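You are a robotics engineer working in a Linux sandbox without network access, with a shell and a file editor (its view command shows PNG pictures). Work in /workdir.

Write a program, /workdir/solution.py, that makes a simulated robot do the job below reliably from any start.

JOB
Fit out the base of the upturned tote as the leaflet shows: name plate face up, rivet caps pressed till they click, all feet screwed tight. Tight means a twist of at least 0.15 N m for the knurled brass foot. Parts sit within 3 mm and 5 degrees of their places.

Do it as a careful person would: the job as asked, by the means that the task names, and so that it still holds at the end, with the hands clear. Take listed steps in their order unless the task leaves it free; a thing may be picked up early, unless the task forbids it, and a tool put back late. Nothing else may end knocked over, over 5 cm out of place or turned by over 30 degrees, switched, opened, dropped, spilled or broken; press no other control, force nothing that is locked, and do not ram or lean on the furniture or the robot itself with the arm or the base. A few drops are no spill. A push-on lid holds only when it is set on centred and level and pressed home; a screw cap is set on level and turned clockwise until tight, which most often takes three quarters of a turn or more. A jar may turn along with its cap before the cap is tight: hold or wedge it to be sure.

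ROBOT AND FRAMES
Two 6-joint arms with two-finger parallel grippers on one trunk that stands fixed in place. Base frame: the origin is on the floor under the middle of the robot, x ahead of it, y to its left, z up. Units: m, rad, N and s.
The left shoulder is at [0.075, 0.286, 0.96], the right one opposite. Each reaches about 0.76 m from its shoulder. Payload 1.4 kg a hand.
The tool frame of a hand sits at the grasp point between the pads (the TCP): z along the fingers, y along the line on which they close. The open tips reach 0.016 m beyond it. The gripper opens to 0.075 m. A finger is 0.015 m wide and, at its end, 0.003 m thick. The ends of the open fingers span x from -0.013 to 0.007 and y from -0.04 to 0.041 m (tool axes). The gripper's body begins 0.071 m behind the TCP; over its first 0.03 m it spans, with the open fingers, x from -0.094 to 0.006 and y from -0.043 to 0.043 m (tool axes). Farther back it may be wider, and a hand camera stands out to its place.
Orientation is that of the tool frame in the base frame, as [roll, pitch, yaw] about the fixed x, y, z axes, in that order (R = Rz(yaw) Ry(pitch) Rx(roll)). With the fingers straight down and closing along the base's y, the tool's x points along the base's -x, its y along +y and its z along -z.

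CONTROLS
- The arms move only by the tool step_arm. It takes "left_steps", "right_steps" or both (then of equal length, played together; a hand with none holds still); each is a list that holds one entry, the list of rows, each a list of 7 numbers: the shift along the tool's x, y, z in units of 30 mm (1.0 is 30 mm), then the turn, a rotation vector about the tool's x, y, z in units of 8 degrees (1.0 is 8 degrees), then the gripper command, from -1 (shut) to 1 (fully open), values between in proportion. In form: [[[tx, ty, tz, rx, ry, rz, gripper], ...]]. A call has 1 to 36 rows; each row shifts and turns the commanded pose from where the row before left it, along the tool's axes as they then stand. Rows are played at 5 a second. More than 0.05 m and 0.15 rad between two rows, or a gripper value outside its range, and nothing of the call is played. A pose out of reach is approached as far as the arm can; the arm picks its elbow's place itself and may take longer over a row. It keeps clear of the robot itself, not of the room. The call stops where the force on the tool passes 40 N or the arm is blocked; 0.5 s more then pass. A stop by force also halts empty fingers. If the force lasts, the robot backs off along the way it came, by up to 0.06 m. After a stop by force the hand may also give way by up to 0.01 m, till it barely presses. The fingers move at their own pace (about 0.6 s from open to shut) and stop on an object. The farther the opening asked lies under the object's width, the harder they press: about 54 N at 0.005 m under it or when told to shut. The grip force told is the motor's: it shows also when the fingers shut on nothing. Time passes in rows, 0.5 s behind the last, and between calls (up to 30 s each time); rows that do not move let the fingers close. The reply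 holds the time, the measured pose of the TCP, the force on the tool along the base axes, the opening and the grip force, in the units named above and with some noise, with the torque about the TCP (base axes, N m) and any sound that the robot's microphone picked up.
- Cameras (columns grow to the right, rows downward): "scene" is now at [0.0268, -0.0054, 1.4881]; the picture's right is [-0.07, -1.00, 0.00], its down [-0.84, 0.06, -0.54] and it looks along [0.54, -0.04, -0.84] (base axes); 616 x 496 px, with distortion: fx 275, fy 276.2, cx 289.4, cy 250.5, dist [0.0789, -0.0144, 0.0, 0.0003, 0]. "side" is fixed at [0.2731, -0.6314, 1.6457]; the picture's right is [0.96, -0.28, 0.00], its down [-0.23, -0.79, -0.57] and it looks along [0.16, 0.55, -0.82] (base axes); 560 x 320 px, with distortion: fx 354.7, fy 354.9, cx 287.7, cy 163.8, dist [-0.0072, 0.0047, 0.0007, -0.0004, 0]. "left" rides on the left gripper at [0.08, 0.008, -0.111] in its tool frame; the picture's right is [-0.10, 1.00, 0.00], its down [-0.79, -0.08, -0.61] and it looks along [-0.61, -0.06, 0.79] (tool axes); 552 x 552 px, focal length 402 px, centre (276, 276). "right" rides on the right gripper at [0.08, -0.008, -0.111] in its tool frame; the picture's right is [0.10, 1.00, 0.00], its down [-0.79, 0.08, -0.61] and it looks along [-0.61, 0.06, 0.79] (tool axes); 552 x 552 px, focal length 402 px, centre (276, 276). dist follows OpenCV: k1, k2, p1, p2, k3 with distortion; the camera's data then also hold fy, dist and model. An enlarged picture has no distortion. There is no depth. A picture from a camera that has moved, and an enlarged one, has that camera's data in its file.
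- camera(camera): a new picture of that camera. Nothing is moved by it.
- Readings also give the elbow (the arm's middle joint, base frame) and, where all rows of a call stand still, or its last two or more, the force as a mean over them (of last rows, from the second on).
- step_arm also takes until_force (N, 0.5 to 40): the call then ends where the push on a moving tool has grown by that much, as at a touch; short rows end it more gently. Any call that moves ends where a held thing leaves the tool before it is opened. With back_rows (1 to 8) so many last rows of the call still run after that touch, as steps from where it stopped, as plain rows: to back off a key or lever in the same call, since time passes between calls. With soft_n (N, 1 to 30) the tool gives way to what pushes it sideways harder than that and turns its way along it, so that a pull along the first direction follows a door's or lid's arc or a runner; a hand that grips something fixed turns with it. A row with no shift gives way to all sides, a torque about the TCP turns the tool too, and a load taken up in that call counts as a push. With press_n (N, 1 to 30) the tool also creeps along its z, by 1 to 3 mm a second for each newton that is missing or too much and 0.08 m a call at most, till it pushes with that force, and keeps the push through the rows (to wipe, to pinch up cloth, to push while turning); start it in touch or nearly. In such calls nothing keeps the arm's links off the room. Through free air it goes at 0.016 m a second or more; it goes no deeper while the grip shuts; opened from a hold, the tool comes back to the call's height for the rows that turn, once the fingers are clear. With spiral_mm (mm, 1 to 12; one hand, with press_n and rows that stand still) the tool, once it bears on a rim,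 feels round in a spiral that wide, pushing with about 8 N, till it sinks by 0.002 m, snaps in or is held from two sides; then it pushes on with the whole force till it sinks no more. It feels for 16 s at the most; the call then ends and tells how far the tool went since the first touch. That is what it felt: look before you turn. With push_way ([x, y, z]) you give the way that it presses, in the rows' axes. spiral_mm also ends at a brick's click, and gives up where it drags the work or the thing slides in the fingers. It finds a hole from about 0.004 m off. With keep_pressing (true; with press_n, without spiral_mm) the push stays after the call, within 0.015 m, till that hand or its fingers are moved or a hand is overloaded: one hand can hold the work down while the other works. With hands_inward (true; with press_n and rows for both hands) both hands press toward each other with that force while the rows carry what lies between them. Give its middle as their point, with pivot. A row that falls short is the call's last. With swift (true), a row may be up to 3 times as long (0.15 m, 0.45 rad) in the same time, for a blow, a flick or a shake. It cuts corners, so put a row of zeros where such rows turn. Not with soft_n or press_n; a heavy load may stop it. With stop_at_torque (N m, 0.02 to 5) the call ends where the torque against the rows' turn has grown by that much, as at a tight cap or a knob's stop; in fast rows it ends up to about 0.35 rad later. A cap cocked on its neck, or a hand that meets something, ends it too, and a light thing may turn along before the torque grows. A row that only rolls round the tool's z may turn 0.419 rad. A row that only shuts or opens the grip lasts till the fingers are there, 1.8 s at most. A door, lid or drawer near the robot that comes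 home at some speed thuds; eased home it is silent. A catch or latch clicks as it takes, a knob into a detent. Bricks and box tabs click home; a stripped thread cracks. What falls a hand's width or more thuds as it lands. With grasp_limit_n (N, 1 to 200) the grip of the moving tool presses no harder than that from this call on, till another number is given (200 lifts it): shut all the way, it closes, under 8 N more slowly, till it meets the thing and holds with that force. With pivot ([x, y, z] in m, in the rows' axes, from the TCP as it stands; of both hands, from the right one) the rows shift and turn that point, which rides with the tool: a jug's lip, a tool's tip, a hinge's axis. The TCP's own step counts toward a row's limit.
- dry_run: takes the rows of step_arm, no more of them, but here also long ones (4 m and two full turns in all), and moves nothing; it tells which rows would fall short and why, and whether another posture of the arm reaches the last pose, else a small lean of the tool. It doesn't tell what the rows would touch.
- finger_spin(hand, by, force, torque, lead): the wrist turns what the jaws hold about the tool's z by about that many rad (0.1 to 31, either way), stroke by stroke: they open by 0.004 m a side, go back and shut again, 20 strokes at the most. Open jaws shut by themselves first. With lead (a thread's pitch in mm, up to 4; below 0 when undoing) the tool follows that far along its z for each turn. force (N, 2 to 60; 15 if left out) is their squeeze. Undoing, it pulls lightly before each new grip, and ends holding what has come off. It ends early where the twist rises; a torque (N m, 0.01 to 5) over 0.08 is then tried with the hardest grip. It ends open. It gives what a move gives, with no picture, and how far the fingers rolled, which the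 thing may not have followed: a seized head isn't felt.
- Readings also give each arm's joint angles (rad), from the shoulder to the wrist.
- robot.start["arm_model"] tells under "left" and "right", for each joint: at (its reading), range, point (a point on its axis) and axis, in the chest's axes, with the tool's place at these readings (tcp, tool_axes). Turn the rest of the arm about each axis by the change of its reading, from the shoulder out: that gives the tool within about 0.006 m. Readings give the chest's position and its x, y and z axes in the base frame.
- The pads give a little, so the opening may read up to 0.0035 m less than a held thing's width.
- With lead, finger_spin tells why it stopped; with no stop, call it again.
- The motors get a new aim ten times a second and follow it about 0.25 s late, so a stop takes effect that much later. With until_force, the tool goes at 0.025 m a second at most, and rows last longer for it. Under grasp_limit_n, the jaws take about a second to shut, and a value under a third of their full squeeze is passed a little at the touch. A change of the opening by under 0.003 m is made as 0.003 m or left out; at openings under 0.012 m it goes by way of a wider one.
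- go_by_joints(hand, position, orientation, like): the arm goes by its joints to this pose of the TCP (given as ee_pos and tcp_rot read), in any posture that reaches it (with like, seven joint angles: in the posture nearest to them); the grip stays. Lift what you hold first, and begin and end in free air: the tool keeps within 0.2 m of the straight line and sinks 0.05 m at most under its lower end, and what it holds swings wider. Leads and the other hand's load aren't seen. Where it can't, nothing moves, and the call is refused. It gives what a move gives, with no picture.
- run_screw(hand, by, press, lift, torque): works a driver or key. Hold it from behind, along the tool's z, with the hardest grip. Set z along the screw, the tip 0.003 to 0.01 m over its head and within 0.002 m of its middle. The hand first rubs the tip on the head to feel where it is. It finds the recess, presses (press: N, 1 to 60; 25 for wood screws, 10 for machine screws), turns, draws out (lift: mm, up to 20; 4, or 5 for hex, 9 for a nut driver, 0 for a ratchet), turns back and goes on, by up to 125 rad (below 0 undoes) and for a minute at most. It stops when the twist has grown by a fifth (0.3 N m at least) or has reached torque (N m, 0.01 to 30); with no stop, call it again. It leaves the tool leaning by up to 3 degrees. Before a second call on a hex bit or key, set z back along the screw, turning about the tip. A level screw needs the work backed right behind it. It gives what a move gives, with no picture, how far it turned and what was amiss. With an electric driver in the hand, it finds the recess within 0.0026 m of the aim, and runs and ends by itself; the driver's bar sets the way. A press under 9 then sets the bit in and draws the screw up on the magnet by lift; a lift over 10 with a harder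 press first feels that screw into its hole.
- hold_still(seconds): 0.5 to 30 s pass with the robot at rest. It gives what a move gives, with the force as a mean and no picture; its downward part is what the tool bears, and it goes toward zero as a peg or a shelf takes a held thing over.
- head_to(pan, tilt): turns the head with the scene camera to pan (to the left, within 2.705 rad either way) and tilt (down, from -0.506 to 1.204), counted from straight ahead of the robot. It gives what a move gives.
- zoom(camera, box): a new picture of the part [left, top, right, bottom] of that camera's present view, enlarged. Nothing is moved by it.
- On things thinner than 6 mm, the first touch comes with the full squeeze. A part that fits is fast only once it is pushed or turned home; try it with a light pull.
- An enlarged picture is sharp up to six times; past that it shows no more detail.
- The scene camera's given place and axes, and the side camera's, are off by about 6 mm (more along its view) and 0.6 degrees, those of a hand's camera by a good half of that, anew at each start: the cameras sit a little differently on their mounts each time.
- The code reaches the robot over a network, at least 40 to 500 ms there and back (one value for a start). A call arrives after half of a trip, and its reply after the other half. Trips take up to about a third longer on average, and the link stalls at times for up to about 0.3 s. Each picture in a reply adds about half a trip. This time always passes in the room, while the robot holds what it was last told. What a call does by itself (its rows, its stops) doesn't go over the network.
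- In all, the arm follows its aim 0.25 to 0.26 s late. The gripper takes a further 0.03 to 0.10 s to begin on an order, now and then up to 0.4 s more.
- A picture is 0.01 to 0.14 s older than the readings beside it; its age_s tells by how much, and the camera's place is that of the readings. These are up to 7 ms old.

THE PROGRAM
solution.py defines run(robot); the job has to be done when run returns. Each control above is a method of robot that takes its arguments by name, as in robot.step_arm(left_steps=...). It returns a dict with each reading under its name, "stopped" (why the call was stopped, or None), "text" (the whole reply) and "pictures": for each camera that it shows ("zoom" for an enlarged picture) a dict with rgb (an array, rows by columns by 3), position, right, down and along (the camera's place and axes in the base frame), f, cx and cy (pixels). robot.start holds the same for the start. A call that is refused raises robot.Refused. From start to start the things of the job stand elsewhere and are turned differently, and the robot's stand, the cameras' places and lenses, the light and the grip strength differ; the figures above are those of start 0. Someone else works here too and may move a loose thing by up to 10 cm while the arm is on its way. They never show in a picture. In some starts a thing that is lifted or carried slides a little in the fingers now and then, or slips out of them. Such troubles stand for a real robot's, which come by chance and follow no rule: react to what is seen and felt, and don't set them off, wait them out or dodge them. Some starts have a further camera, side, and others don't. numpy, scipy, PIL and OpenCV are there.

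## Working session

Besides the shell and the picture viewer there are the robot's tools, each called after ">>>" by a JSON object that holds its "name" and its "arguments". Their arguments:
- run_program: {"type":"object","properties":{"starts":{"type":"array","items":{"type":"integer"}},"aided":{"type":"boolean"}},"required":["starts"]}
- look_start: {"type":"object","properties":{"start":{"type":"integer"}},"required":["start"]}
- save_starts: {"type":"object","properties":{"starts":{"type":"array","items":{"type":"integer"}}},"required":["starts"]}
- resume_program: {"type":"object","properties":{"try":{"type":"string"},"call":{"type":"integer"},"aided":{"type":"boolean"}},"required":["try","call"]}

Start 0 reads:
time: 0.0
left_ee_pos: [0.2704, 0.0605, 1.0231]
left_tcp_rot: [-3.119, 0.028, 3.14]
left_wrist_force: [1.0, 0.6, -0.3]
left_torque: [-0.02, -0.04, 0.01]
left_width: 0.075
left_grasp_force: 0.1
left_joint angles: [0.757, 0.284, 0.0, 1.323, 1.497, 1.574, 0.754]
left_elbow: [0.128, 0.235, 1.2129]
right_ee_pos: [0.2492, -0.479, 1.0227]
right_tcp_rot: [-3.131, -0.002, 3.14]
right_wrist_force: [0.1, -0.5, 0.5]
right_torque: [0.0, 0.03, -0.01]
right_width: 0.075
right_grasp_force: 0.0
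right_joint angles: [-0.651, 0.091, 0.0, 1.56, 1.485, 1.58, -0.649]
right_elbow: [0.095, -0.327, 1.223]
chest position: [-0.0002, 0.0002, 0.96]
chest axes: [[1.0, 0.0004, 0.0], [-0.0004, 1.0, 0.0], [0.0, 0.0, 1.0]]
head pan, tilt: [-0.075, 0.997]
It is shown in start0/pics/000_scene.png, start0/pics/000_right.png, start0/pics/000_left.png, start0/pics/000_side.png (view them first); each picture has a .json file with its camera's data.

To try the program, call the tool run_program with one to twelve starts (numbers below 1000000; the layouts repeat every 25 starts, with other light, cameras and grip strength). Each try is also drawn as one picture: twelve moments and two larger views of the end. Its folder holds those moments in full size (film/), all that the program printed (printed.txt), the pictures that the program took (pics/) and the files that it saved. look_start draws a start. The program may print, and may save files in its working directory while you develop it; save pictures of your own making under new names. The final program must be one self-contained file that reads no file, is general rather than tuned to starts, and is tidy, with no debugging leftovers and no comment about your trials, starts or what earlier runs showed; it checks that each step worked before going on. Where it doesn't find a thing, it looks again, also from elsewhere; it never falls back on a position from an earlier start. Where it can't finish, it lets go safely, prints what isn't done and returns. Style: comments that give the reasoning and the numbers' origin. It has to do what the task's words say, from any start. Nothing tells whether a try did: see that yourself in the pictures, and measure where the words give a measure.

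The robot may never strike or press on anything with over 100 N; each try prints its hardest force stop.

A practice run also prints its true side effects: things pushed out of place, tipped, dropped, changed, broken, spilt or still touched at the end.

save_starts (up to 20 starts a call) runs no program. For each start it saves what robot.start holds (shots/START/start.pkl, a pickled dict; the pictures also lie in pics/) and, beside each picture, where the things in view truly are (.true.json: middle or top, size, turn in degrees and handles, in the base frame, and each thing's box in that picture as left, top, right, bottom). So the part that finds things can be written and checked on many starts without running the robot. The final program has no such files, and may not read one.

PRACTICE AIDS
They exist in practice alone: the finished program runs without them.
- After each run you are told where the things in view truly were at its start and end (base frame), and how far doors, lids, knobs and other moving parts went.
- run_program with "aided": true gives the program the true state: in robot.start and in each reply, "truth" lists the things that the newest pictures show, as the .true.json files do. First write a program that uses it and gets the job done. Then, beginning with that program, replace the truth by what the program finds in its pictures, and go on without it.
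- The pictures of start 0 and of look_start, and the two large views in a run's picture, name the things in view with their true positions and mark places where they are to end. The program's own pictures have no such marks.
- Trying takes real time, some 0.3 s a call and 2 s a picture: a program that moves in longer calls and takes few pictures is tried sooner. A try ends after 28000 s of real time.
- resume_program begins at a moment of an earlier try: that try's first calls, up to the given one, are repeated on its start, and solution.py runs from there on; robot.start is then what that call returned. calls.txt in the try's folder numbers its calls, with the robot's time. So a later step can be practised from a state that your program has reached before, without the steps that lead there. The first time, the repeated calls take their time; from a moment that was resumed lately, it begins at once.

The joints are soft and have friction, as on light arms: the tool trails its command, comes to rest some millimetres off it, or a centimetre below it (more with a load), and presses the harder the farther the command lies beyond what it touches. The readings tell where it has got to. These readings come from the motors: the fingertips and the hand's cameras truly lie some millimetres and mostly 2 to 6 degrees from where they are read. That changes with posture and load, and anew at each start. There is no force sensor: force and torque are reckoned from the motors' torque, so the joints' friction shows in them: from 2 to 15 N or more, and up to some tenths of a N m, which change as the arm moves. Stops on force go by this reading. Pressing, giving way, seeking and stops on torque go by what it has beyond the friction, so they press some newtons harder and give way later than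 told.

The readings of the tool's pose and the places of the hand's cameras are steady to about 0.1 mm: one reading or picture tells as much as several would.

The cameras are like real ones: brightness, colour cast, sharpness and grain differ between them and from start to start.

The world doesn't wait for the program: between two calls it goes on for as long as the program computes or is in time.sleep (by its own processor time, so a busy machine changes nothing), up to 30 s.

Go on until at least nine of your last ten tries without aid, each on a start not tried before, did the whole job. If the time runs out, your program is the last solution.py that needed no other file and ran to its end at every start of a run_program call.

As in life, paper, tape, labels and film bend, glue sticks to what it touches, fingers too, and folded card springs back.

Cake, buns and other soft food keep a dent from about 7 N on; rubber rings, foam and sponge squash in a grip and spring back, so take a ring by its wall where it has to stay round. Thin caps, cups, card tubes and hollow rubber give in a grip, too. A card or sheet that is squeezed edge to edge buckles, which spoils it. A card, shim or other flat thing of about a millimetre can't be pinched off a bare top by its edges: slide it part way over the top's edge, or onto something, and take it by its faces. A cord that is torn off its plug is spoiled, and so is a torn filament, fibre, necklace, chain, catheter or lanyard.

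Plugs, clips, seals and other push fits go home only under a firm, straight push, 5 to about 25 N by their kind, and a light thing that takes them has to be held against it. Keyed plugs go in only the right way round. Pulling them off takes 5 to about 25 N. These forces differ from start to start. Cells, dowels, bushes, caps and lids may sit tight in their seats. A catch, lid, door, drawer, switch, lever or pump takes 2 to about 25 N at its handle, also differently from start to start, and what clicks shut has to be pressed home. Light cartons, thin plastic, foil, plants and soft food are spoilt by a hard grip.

```bash
cd /workdir; ls -laR . | head -50; cat start0/pics/*.json; nproc; python3 -c "import cv2, scipy, numpy; print(cv2.__version__, scipy.__version__, numpy.__version__)"; python3 --version
```

```text
.:
total 16
drwxr-xr-x  4 agent agent 4096 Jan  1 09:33 .
drwxr-xr-x 22 root  root  4096 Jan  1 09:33 ..
drwxr-xr-x  2 agent agent 4096 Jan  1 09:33 pics
drwxr-xr-x  3 agent agent 4096 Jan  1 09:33 start0

./pics:
total 8
drwxr-xr-x 2 agent agent 4096 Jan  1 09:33 .
drwxr-xr-x 4 agent agent 4096 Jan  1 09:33 ..

./start0:
total 12
drwxr-xr-x 3 agent agent 4096 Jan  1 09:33 .
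drwxr-xr-x 4 agent agent 4096 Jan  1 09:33 ..
drwxr-xr-x 2 agent agent 4096 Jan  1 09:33 pics

./start0/pics:
total 1572
drwxr-xr-x 2 agent agent   4096 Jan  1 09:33 .
drwxr-xr-x 3 agent agent   4096 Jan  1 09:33 ..
-rw-r--r-- 1 agent agent    200 Jan  1  1970 000_left.json
-rw-r--r-- 1 agent agent 375989 Jan  1  1970 000_left.png
-rw-r--r-- 1 agent agent    200 Jan  1  1970 000_right.json
-rw-r--r-- 1 agent agent 444054 Jan  1  1970 000_right.png
-rw-r--r-- 1 agent agent    273 Jan  1  1970 000_scene.json
-rw-r--r-- 1 agent agent 470743 Jan  1  1970 000_scene.png
-rw-r--r-- 1 agent agent    278 Jan  1  1970 000_side.json
-rw-r--r-- 1 agent agent 289845 Jan  1  1970 000_side.png
{"position": [0.1866, 0.0716, 1.1304], "right": [0.1029, 0.9945, -0.0204], "down": [0.7685, -0.0664, 0.6364], "along": [0.6316, -0.0811, -0.7711], "f": 401.8, "cx": 276.0, "cy": 276.0, "age_s": 0.048}{"position": [0.1702, -0.4856, 1.1346], "right": [-0.0927, 0.9956, -0.0113], "down": [0.7873, 0.0802, 0.6113], "along": [0.6096, 0.0478, -0.7914], "f": 401.8, "cx": 276.0, "cy": 276.0, "age_s": 0.024}{"position": [0.0268, -0.0054, 1.4881], "right": [-0.074, -0.9973, 0.0], "down": [-0.8374, 0.0622, -0.543], "along": [0.5415, -0.0402, -0.8397], "f": 275.0, "cx": 289.4, "cy": 250.5, "fy": 276.2, "dist": [0.0789, -0.0144, 0.0, 0.0003, 0], "model": "radial", "age_s": 0.024}{"position": [0.2731, -0.6314, 1.6457], "right": [0.9614, -0.2752, 0.0], "down": [-0.2263, -0.7904, -0.5693], "along": [0.1567, 0.5473, -0.8222], "f": 354.7, "cx": 287.7, "cy": 163.8, "fy": 354.9, "dist": [-0.0072, 0.0047, 0.0007, -0.0004, 0], "model": "radial", "age_s": 0.071}2
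4.12.0 1.16.1 2.3.5
Python 3.13.15
```

View /workdir/start0/pics/000_scene.png

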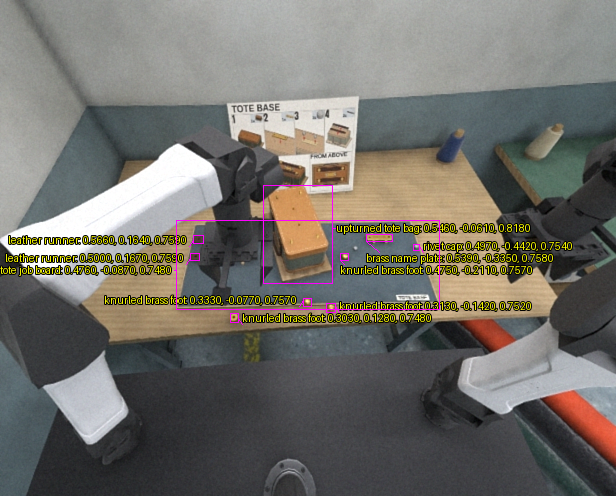

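View /workdir/start0/pics/000_right.png

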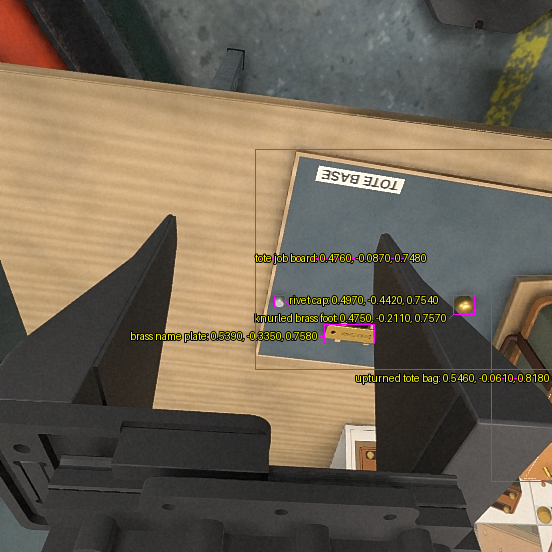

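View /workdir/start0/pics/000_left.png

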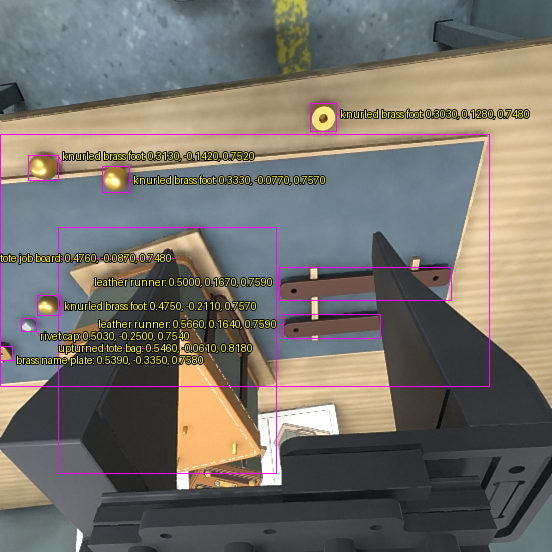

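View /workdir/start0/pics/000_side.png

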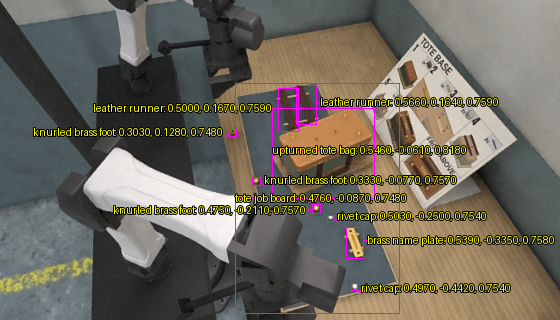

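```bash
cd /workdir; cat > solution.py <<'E'
import pickle, numpy as np
from PIL import Image
def run(robot):
    s = robot.start
    print(s.keys())
    for k,v in s.items():
        if k!='pictures': print(k, v)
    for n,(cam,box) in enumerate([('scene',[220,85,370,205]),('side',[370,20,530,220]),('side',[260,90,390,200]),('scene',[250,175,350,290]),('side',[300,190,390,300]),('left',[280,80,370,160]),('left',[270,240,460,360]),('right',[250,280,390,360])]):
        r = robot.zoom(camera=cam, box=box)
        print(r['text'])
        p = r['pictures']['zoom']
        print({k:v for k,v in p.items() if k!='rgb'}, p['rgb'].shape)
E
```

```text
(no output)
```

>>> {"name": "run_program", "arguments": {"starts": [0], "aided": true}}

```text
start 0: the program ran to its end; ended at 2 s after 8 calls; force stops 0; side effects: none; picture: runs/001_start0/film.png
truly, at the start (base frame, m): upturned tote bag middle [0.546, -0.061, 0.818], turned 11.0 degrees; leather runner middle [0.5, 0.167, 0.759], turned -93.0 degrees; leather runner middle [0.566, 0.164, 0.759], turned -93.0 degrees; brass name plate middle [0.539, -0.335, 0.758], turned -93.0 degrees; rivet cap middle [0.503, -0.25, 0.754], turned -39.0 degrees; rivet cap middle [0.497, -0.442, 0.754], turned 101.0 degrees; knurled brass foot middle [0.303, 0.128, 0.748], turned -172.0 degrees; knurled brass foot middle [0.333, -0.077, 0.757], turned 146.0 degrees; knurled brass foot middle [0.313, -0.142, 0.752], turned -161.0 degrees; knurled brass foot middle [0.475, -0.211, 0.757], turned 61.0 degrees; tote job board middle [0.476, -0.087, 0.748], turned -93.0 degrees
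truly, at the end (base frame, m): upturned tote bag middle [0.546, -0.061, 0.818], turned 11.0 degrees; leather runner middle [0.5, 0.167, 0.759], turned -93.0 degrees; leather runner middle [0.566, 0.164, 0.759], turned -93.0 degrees; brass name plate middle [0.539, -0.335, 0.758], turned -93.0 degrees; rivet cap middle [0.503, -0.25, 0.754], turned -39.0 degrees; rivet cap middle [0.497, -0.442, 0.754], turned 101.0 degrees; knurled brass foot middle [0.303, 0.128, 0.748], turned -172.0 degrees; knurled brass foot middle [0.333, -0.077, 0.757], turned 146.0 degrees; knurled brass foot middle [0.313, -0.142, 0.752], turned -161.0 degrees; knurled brass foot middle [0.475, -0.211, 0.757], turned 61.0 degrees; tote job board middle [0.476, -0.087, 0.748], turned -93.0 degrees
cp': [0.2491, -0.4794, 0.0627], 'tool_axes': [[-1.0, 0.0025, 0.0012], [0.0024, 0.9999, -0.0101], [-0.0012, -0.0101, -0.9999]]}}
4.14 times; it has an f, cx and cy of its own
{'position': array([ 0.0268, -0.0054,  1.4881]), 'right': array([-0.0744, -0.9972,  0.    ]), 'down': array([-0.8374,  0.0625, -0.543 ]), 'along': array([ 0.5415, -0.0404, -0.8397]), 'f': 1138.2, 'cx': 285.4, 'cy': 675.7, 'age_s': 0.034} (500, 616, 3)
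1.59 times; it has an f, cx and cy of its own
{'position': array([ 0.2731, -0.6314,  1.6457]), 'right': array([ 0.9614, -0.2752,  0.    ]), 'down': array([-0.2263, -0.7904, -0.5693]), 'along': array([ 0.1567,  0.5473, -0.8222]), 'f': 562.5, 'cx': 97.1, 'cy': 228.9, 'age_s': 0.078} (318, 560, 3)
2.89 times; it has an f, cx and cy of its own
{'position': array([ 0.2731, -0.6314,  1.6457]), 'right': array([ 0.9614, -0.2752,  0.    ]), 'down': array([-0.2263, -0.7904, -0.5693]), 'along': array([ 0.1567,  0.5473, -0.8222]), 'f': 1026.0, 'cx': 171.8, 'cy': 213.6, 'age_s': 0.077} (318, 560, 3)
4.39 times; it has an f, cx and cy of its own
{'position': array([ 0.0268, -0.0054,  1.4881]), 'right': array([-0.0744, -0.9972,  0.    ]), 'down': array([-0.8374,  0.0625, -0.543 ]), 'along': array([ 0.5415, -0.0404, -0.8397]), 'f': 1207.5, 'cx': 261.6, 'cy': 327.9, 'age_s': 0.017} (500, 616, 3)
2.89 times; it has an f, cx and cy of its own
{'position': array([ 0.2731, -0.6314,  1.6457]), 'right': array([ 0.9614, -0.2752,  0.    ]), 'down': array([-0.2263, -0.7904, -0.5693]), 'along': array([ 0.1567,  0.5473, -0.8222]), 'f': 1026.0, 'cx': 114.0, 'cy': -75.9, 'age_s': 0.05} (318, 560, 3)
6.13 times; it has an f, cx and cy of its own
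{'position': array([0.1867, 0.0715, 1.1303]), 'right': array([ 0.1032,  0.9945, -0.0206]), 'down': array([ 0.7681, -0.0665,  0.637 ]), 'along': array([ 0.6321, -0.0815, -0.7707]), 'f': 2464.5, 'cx': -24.5, 'cy': 1232.8, 'age_s': 0.037} (552, 552, 3)
2.91 times; it has an f, cx and cy of its own
{'position': array([0.1867, 0.0715, 1.1303]), 'right': array([ 0.1032,  0.9945, -0.0206]), 'down': array([ 0.7681, -0.0665,  0.637 ]), 'along': array([ 0.6321, -0.0815, -0.7706]), 'f': 1167.4, 'cx': 17.4, 'cy': 206.3, 'age_s': 0.037} (552, 552, 3)
3.94 times; it has an f, cx and cy of its own
{'position': array([ 0.1701, -0.4857,  1.1346]), 'right': array([-0.0927,  0.9956, -0.0116]), 'down': array([0.7873, 0.0804, 0.6113]), 'along': array([ 0.6096,  0.0476, -0.7914]), 'f': 1584.3, 'cx': 102.5, 'cy': 102.5, 'age_s': 0.043} (552, 552, 3)
```

>>> {"name": "save_starts", "arguments": {"starts": [0,1,2,3,4,5,6,7,8,9,10,11]}}

```text
shots/0: start.pkl, pics/000_scene.true.json, pics/000_right.true.json, pics/000_left.true.json, pics/000_side.true.json
shots/1: start.pkl, pics/000_scene.true.json, pics/000_right.true.json, pics/000_left.true.json, pics/000_side.true.json
shots/2: start.pkl, pics/000_scene.true.json, pics/000_right.true.json, pics/000_left.true.json, pics/000_side.true.json
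shots/3: start.pkl, pics/000_scene.true.json, pics/000_right.true.json, pics/000_left.true.json, pics/000_side.true.json
shots/4: start.pkl, pics/000_scene.true.json, pics/000_right.true.json, pics/000_left.true.json, pics/000_side.true.json
shots/5: start.pkl, pics/000_scene.true.json, pics/000_right.true.json, pics/000_left.true.json, pics/000_side.true.json
shots/6: start.pkl, pics/000_scene.true.json, pics/000_right.true.json, pics/000_left.true.json, pics/000_side.true.json
shots/7: start.pkl, pics/000_scene.true.json, pics/000_right.true.json, pics/000_left.true.json, pics/000_side.true.json
shots/8: start.pkl, pics/000_scene.true.json, pics/000_right.true.json, pics/000_left.true.json, pics/000_side.true.json
shots/9: start.pkl, pics/000_scene.true.json, pics/000_right.true.json, pics/000_left.true.json, pics/000_side.true.json
shots/10: start.pkl, pics/000_scene.true.json, pics/000_right.true.json, pics/000_left.true.json, pics/000_side.true.json
shots/11: start.pkl, pics/000_scene.true.json, pics/000_right.true.json, pics/000_left.true.json, pics/000_side.true.json
```

```bash
cd /workdir; ls -R runs/001_start0; cat runs/001_start0/printed.txt | head -60; cat runs/001_start0/calls.txt; cat shots/0/pics/000_scene.true.json; ls shots/*/pics | head -30
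```

```text
runs/001_start0:
calls.txt
film
film.png
pics
printed.txt
solution.py

runs/001_start0/film:
00_0s.png
01_0s.png
02_0s.png
03_0s.png
04_0s.png
05_0s.png
06_2s.png
07_2s.png
08_2s.png
09_2s.png
10_2s.png
11_2s.png

runs/001_start0/pics:
000_left.json
000_left.png
000_right.json
000_right.png
000_scene.json
000_scene.png
000_side.json
000_side.png
001_zoom.json
001_zoom.png
002_zoom.json
002_zoom.png
003_zoom.json
003_zoom.png
004_zoom.json
004_zoom.png
005_zoom.json
005_zoom.png
006_zoom.json
006_zoom.png
007_zoom.json
007_zoom.png
008_zoom.json
008_zoom.png
dict_keys(['stopped', 'text', 'time', 'left_ee_pos', 'left_tcp_rot', 'left_wrist_force', 'left_torque', 'left_width', 'left_grasp_force', 'left_joint angles', 'left_elbow', 'right_ee_pos', 'right_tcp_rot', 'right_wrist_force', 'right_torque', 'right_width', 'right_grasp_force', 'right_joint angles', 'right_elbow', 'chest position', 'chest axes', 'head pan, tilt', 'truth', 'pictures', 'arm_model'])
stopped None
text time: 0.0
left_ee_pos: [0.2704, 0.0605, 1.0231]
left_tcp_rot: [-3.119, 0.028, 3.14]
left_wrist_force: [1.0, 0.6, -0.3]
left_torque: [-0.02, -0.04, 0.01]
left_width: 0.075
left_grasp_force: 0.1
left_joint angles: [0.757, 0.284, 0.0, 1.323, 1.497, 1.574, 0.754]
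left_elbow: [0.128, 0.235, 1.2129]
right_ee_pos: [0.2492, -0.479, 1.0227]
right_tcp_rot: [-3.131, -0.002, 3.14]
right_wrist_force: [0.1, -0.5, 0.5]
right_torque: [0.0, 0.03, -0.01]
right_width: 0.075
right_grasp_force: 0.0
right_joint angles: [-0.651, 0.091, 0.0, 1.56, 1.485, 1.58, -0.649]
right_elbow: [0.095, -0.327, 1.223]
chest position: [-0.0002, 0.0002, 0.96]
chest axes: [[1.0, 0.0004, 0.0], [-0.0004, 1.0, 0.0], [0.0, 0.0, 1.0]]
head pan, tilt: [-0.075, 0.997]
time 0.0
left_ee_pos [0.2704, 0.0605, 1.0231]
left_tcp_rot [-3.119, 0.028, 3.14]
left_wrist_force [1.0, 0.6, -0.3]
left_torque [-0.02, -0.04, 0.01]
left_width 0.075
left_grasp_force 0.1
left_joint angles [0.757, 0.284, 0.0, 1.323, 1.497, 1.574, 0.754]
left_elbow [0.128, 0.235, 1.2129]
right_ee_pos [0.2492, -0.479, 1.0227]
right_tcp_rot [-3.131, -0.002, 3.14]
right_wrist_force [0.1, -0.5, 0.5]
right_torque [0.0, 0.03, -0.01]
right_width 0.075
right_grasp_force 0.0
right_joint angles [-0.651, 0.091, 0.0, 1.56, 1.485, 1.58, -0.649]
right_elbow [0.095, -0.327, 1.223]
chest position [-0.0002, 0.0002, 0.96]
chest axes [[1.0, 0.0004, 0.0], [-0.0004, 1.0, 0.0], [0.0, 0.0, 1.0]]
head pan, tilt [-0.075, 0.997]
truth [{'name': 'upturned tote bag', 'centre': [0.546, -0.061, 0.818], 'size': [0.27, 0.156, 0.138], 'yaw': 11.0, 'tilt': 0, 'foot_top_z': [0.749, 0.887]}, {'name': 'leather runner', 'centre': [0.5, 0.167, 0.759], 'size': [0.204, 0.026, 0.005], 'yaw': -93.0, 'tilt': 0, 'foot_top_z': [0.757, 0.762]}, {'name': 'leather runner', 'centre': [0.566, 0.164, 0.759], 'size': [0.204, 0.026, 0.005], 'yaw': -93.0, 'tilt': 0, 'foot_top_z': [0.757, 0.762]}, {'name': 'brass name plate', 'centre': [0.539, -0.335, 0.758], 'size': [0.082, 0.024, 0.003], 'yaw': -93.0, 'tilt': 0, 'foot_top_z': [0.757, 0.76]}, {'name': 'rivet cap', 'centre':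 [0.503, -0.25, 0.754], 'size': [0.014, 0.013, 0.01], 'yaw': -39.0, 'tilt': 0, 'foot_top_z': [0.749, 0.759]}, {'name': 'rivet cap', 'centre': [0.497, -0.442, 0.754], 'size': [0.014, 0.013, 0.01], 'yaw': 101.0, 'tilt': 0, 'foot_top_z': [0.749, 0.759]}, {'name': 'knurled brass foot', 'centre': [0.303, 0.128, 0.748], 'size': [0.022, 0.021, 0.016], 'yaw': -172.0, 'tilt': 180, 'foot_top_z': [0.74, 0.756]}, {'name': 'knurled brass foot', 'centre': [0.333, -0.077, 0.757], 'size': [0.022, 0.021, 0.016], 'yaw': 146.0, 'tilt': 0, 'foot_top_z': [0.749, 0.765]}, {'name': 'knurled brass foot', 'centre': [0.313, -0.142, 0.752], 'size': [0.022, 0.021, 0.016], 'yaw': -161.0, 'tilt': 32, 'foot_top_z': [0.738, 0.766]}, {'name': 'knurled brass foot', 'centre': [0.475, -0.211, 0.757], 'size': [0.022, 0.021, 0.016], 'yaw': 61.0, 'tilt': 0, 'foot_top_z': [0.749, 0.765]}, {'name': 'tote job board', 'centre': [0.476, -0.087, 0.748], 'size': [0.74, 0.3, 0.017], 'yaw': -93.0, 'tilt': 0, 'foot_top_z': [0.74, 0.757]}]
arm_model {'left': {'at': [0.75712, 0.28414, 0.0, 1.32383, 1.49819, 1.57359, 0.75468], 'range': [[-2.58309, 3.01942], [-1.53589, 2.05949], [0.0, 0.0], [0.03491, 3.05433], [-1.53589, 1.53589], [0.03491, 3.10669], [-2.05949, 2.05949]], 'point': [[0.06, 0.3, -0.0409], [0.0745, 0.2862, 0.0], [0.0745, 0.2862, 0.0], [0.1283, 0.2354, 0.2534], [0.3078, 0.0657, 0.3043], [0.3385, 0.0368, 0.2317], [0.3108, 0.0631, 0.1951]], 'axis': [[0.0, 0.0, -1.0], [0.6869, 0.7268, 0.0], [0.0, 0.0, 0.0], [0.6869, 0.7268, 0.0], [0.6869, 0.7268, 0.0], [0.7263, -0.6865, 0.0355], [-0.0278, 0.0223, 0.9994]], 'slides': [False, False, False, False, False, False, False], 'tcp': [0.2704, 0.0603, 0.0629], 'tool_axes': [[-0.9996, 0.0022, -0.0278], [0.0028, 0.9997, -0.0223], [0.0278, -0.0223, -0.9994]]}, 'right': {'at': [-0.65153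, 0.09076, 0.0, 1.56102, 1.48475, 1.57952, -0.64909], 'range': [[-2.58309, 3.01942], [-1.53589, 2.05949], [0.0, 0.0], [0.03491, 3.05433], [-1.53589, 1.53589], [0.03491, 3.10669], [-2.05949, 2.05949]], 'point': [[0.06, -0.3, -0.0409], [0.0759, -0.3121, 0.0], [0.0759, -0.3121, 0.0], [0.0949, -0.3266, 0.2629], [0.293, -0.4776, 0.3029], [0.3247, -0.5018, 0.2291], [0.2932, -0.4782, 0.1936]], 'axis': [[0.0, 0.0, 1.0], [0.6063, 0.7952, 0.0], [0.0, 0.0, 0.0], [0.6063, 0.7952, 0.0], [0.6063, 0.7952, 0.0], [-0.7952, 0.6063, -0.0052], [-0.0012, -0.0101, -0.9999]], 'slides': [False, False, False, False, False, False, False], 'tcp': [0.2491, -0.4794, 0.0627], 'tool_axes': [[-1.0, 0.0025, 0.0012], [0.0024, 0.9999, -0.0101], [-0.0012, -0.0101, -0.9999]]}}
4.14 times; it has an f, cx and cy of its own
{'position': array([ 0.0268, -0.0054,  1.4881]), 'right': array([-0.0744, -0.9972,  0.    ]), 'down': array([-0.8374,  0.0625, -0.543 ]), 'along': array([ 0.5415, -0.0404, -0.8397]), 'f': 1138.2, 'cx': 285.4, 'cy': 675.7, 'age_s': 0.034} (500, 616, 3)
1.59 times; it has an f, cx and cy of its own
{'position': array([ 0.2731, -0.6314,  1.6457]), 'right': array([ 0.9614, -0.2752,  0.    ]), 'down': array([-0.2263, -0.7904, -0.5693]), 'along': array([ 0.1567,  0.5473, -0.8222]), 'f': 562.5, 'cx': 97.1, 'cy': 228.9, 'age_s': 0.078} (318, 560, 3)
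2.89 times; it has an f, cx and cy of its own
{'position': array([ 0.2731, -0.6314,  1.6457]), 'right': array([ 0.9614, -0.2752,  0.    ]), 'down': array([-0.2263, -0.7904, -0.5693]), 'along': array([ 0.1567,  0.5473, -0.8222]), 'f': 1026.0, 'cx': 171.8, 'cy': 213.6, 'age_s': 0.077} (318, 560, 3)
4.39 times; it has an f, cx and cy of its own
{'position': array([ 0.0268, -0.0054,  1.4881]), 'right': array([-0.0744, -0.9972,  0.    ]), 'down': array([-0.8374,  0.0625, -0.543 ]), 'along': array([ 0.5415, -0.0404, -0.8397]), 'f': 1207.5, 'cx': 261.6, 'cy': 327.9, 'age_s': 0.017} (500, 616, 3)
2.89 times; it has an f, cx and cy of its own
{'position': array([ 0.2731, -0.6314,  1.6457]), 'right': array([ 0.9614, -0.2752,  0.    ]), 'down': array([-0.2263, -0.7904, -0.5693]), 'along': array([ 0.1567,  0.5473, -0.8222]), 'f': 1026.0, 'cx': 114.0, 'cy': -75.9, 'age_s': 0.05} (318, 560, 3)
6.13 times; it has an f, cx and cy of its own
{'position': array([0.1867, 0.0715, 1.1303]), 'right': array([ 0.1032,  0.9945, -0.0206]), 'down': array([ 0.7681, -0.0665,  0.637 ]), 'along': array([ 0.6321, -0.0815, -0.7707]), 'f': 2464.5, 'cx': -24.5, 'cy': 1232.8, 'age_s': 0.037} (552, 552, 3)
2.91 times; it has an f, cx and cy of its own
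{'position': array([0.1867, 0.0715, 1.1303]), 'right': array([ 0.1032,  0.9945, -0.0206]), 'down': array([ 0.7681, -0.0665,  0.637 ]), 'along': array([ 0.6321, -0.0815, -0.7706]), 'f': 1167.4, 'cx': 17.4, 'cy': 206.3, 'age_s': 0.037} (552, 552, 3)
3.94 times; it has an f, cx and cy of its own
{'position': array([ 0.1701, -0.4857,  1.1346]), 'right': array([-0.0927,  0.9956, -0.0116]), 'down': array([0.7873, 0.0804, 0.6113]), 'along': array([ 0.6096,  0.0476, -0.7914]), 'f': 1584.3, 'cx': 102.5, 'cy': 102.5, 'age_s': 0.043} (552, 552, 3)
1 0.1 s zoom
2 0.3 s zoom
3 0.5 s zoom
4 0.8 s zoom
5 1.0 s zoom
6 1.2 s zoom
7 1.4 s zoom
8 1.6 s zoom
{"time_s": 0.0, "things": [{"name": "upturned tote bag", "centre": [0.546, -0.061, 0.818], "size": [0.27, 0.156, 0.138], "yaw": 11.0, "tilt": 0, "foot_top_z": [0.749, 0.887], "box": [263, 185, 332, 283]}, {"name": "leather runner", "centre": [0.5, 0.167, 0.759], "size": [0.204, 0.026, 0.005], "yaw": -93.0, "tilt": 0, "foot_top_z": [0.757, 0.762], "box": [190, 253, 199, 260]}, {"name": "leather runner", "centre": [0.566, 0.164, 0.759], "size": [0.204, 0.026, 0.005], "yaw": -93.0, "tilt": 0, "foot_top_z": [0.757, 0.762], "box": [193, 235, 203, 243]}, {"name": "brass name plate", "centre": [0.539, -0.335, 0.758], "size": [0.082, 0.024, 0.003], "yaw": -93.0, "tilt": 0, "foot_top_z": [0.757, 0.76], "box": [366, 234, 392, 241]}, {"name": "rivet cap", "centre": [0.503, -0.25, 0.754], "size": [0.014, 0.013, 0.01], "yaw": -39.0, "tilt": 0, "foot_top_z": [0.749, 0.759]}, {"name": "rivet cap", "centre": [0.497, -0.442, 0.754], "size": [0.014, 0.013, 0.01], "yaw": 101.0, "tilt": 0, "foot_top_z": [0.749, 0.759], "box": [413, 244, 419, 250]}, {"name": "knurled brass foot", "centre": [0.303, 0.128, 0.748], "size": [0.022, 0.021, 0.016], "yaw": -172.0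, "tilt": 180, "foot_top_z": [0.74, 0.756], "box": [230, 313, 238, 322]}, {"name": "knurled brass foot", "centre": [0.333, -0.077, 0.757], "size": [0.022, 0.021, 0.016], "yaw": 146.0, "tilt": 0, "foot_top_z": [0.749, 0.765], "box": [303, 298, 311, 306]}, {"name": "knurled brass foot", "centre": [0.313, -0.142, 0.752], "size": [0.022, 0.021, 0.016], "yaw": -161.0, "tilt": 32, "foot_top_z": [0.738, 0.766], "box": [326, 303, 335, 312]}, {"name": "knurled brass foot", "centre": [0.475, -0.211, 0.757], "size": [0.022, 0.021, 0.016], "yaw": 61.0, "tilt": 0, "foot_top_z": [0.749, 0.765], "box": [340, 253, 348, 260]}, {"name": "tote job board", "centre": [0.476, -0.087, 0.748], "size": [0.74, 0.3, 0.017], "yaw": -93.0, "tilt": 0, "foot_top_z": [0.74, 0.757], "box": [176, 220, 439, 309]}]}shots/0/pics:
000_left.json
000_left.png
000_left.true.json
000_right.json
000_right.png
000_right.true.json
000_scene.json
000_scene.png
000_scene.true.json
000_side.json
000_side.png
000_side.true.json

shots/1/pics:
000_left.json
000_left.png
000_left.true.json
000_right.json
000_right.png
000_right.true.json
000_scene.json
000_scene.png
000_scene.true.json
000_side.json
000_side.png
000_side.true.json

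shots/10/pics:
000_left.json
```

View /workdir/runs/001_start0/film.png

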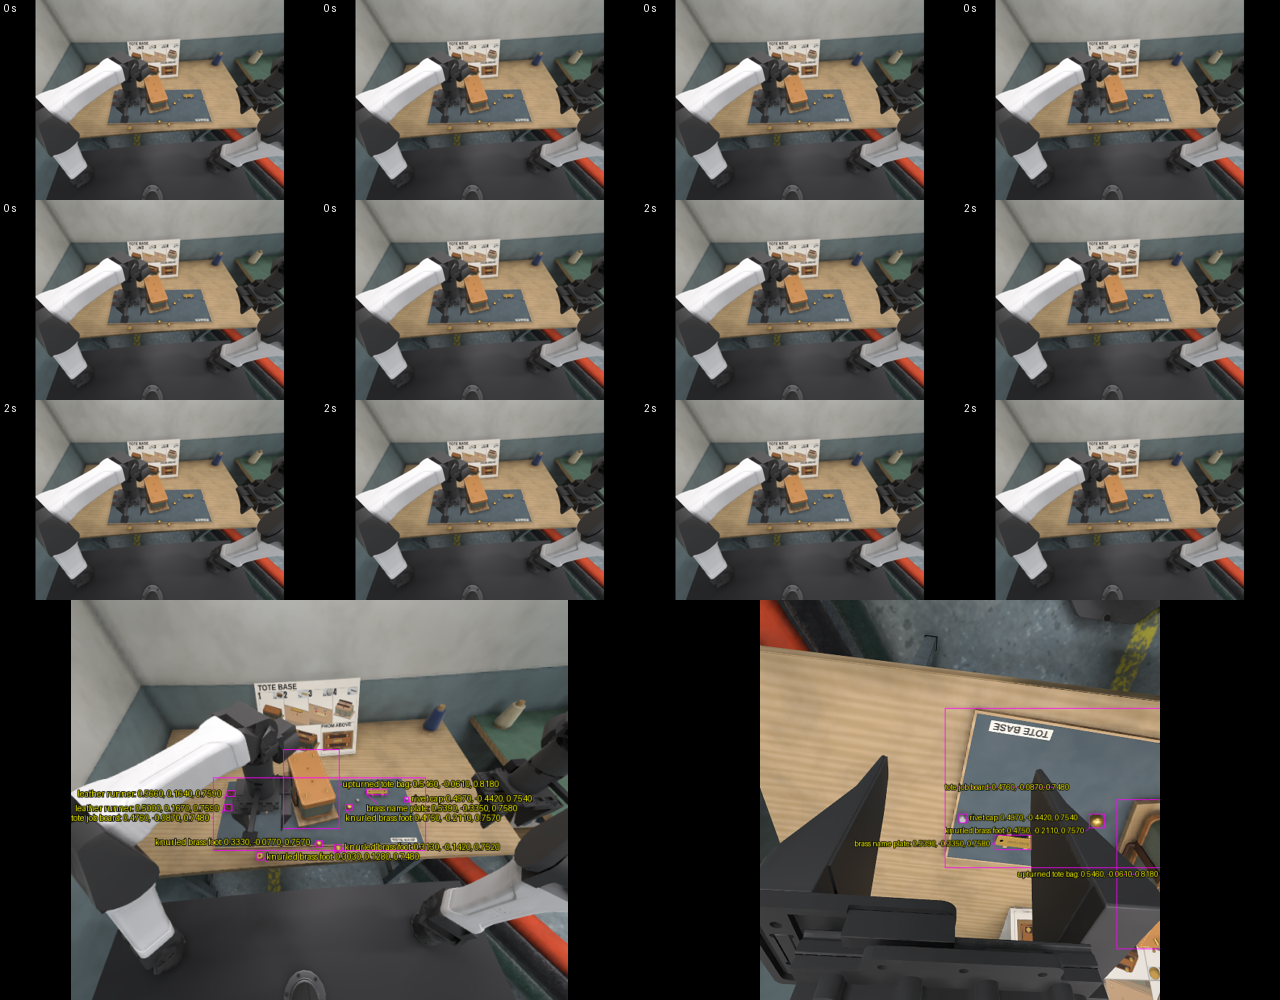

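```bash
cd /workdir; mkdir -p tools tmp; cat > tools/mont.py <<'E'
import sys, cv2, numpy as np
def mont(out, files, cols=3, w=None):
    ims=[cv2.imread(f) if isinstance(f,str) else f for f in files]
    ims=[i for i in ims if i is not None]
    if w: ims=[cv2.resize(i,(w,int(i.shape[0]*w/i.shape[1])),interpolation=cv2.INTER_AREA if w<i.shape[1] else cv2.INTER_CUBIC) for i in ims]
    H=max(i.shape[0] for i in ims);W=max(i.shape[1] for i in ims)
    rows=(len(ims)+cols-1)//cols
    M=np.zeros((rows*H,cols*W,3),np.uint8)
    for k,i in enumerate(ims):
        M[k//cols*H:k//cols*H+i.shape[0],k%cols*W:k%cols*W+i.shape[1]]=i
        if isinstance(files[k],str):
            cv2.putText(M,'/'.join(files[k].replace('/pics','').split('/')[-2:])[-28:],(k%cols*W+3,k//cols*H+14),0,0.45,(0,255,255),1)
    cv2.imwrite(out,M)
if __name__=='__main__':
    mont(sys.argv[1],sys.argv[4:],int(sys.argv[2]),int(sys.argv[3]) or None)
E
P=runs/001_start0/pics; python3 tools/mont.py tmp/a.png 2 0 $P/001_zoom.png $P/004_zoom.png $P/002_zoom.png $P/003_zoom.png; python3 tools/mont.py tmp/b.png 3 0 $P/006_zoom.png $P/007_zoom.png $P/008_zoom.png;  python3 tools/mont.py tmp/c.png 4 480 shots/{0,1,2,3,4,5,6,7,8,9,10,11}/pics/000_scene.png
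```

```text
(no output)
```

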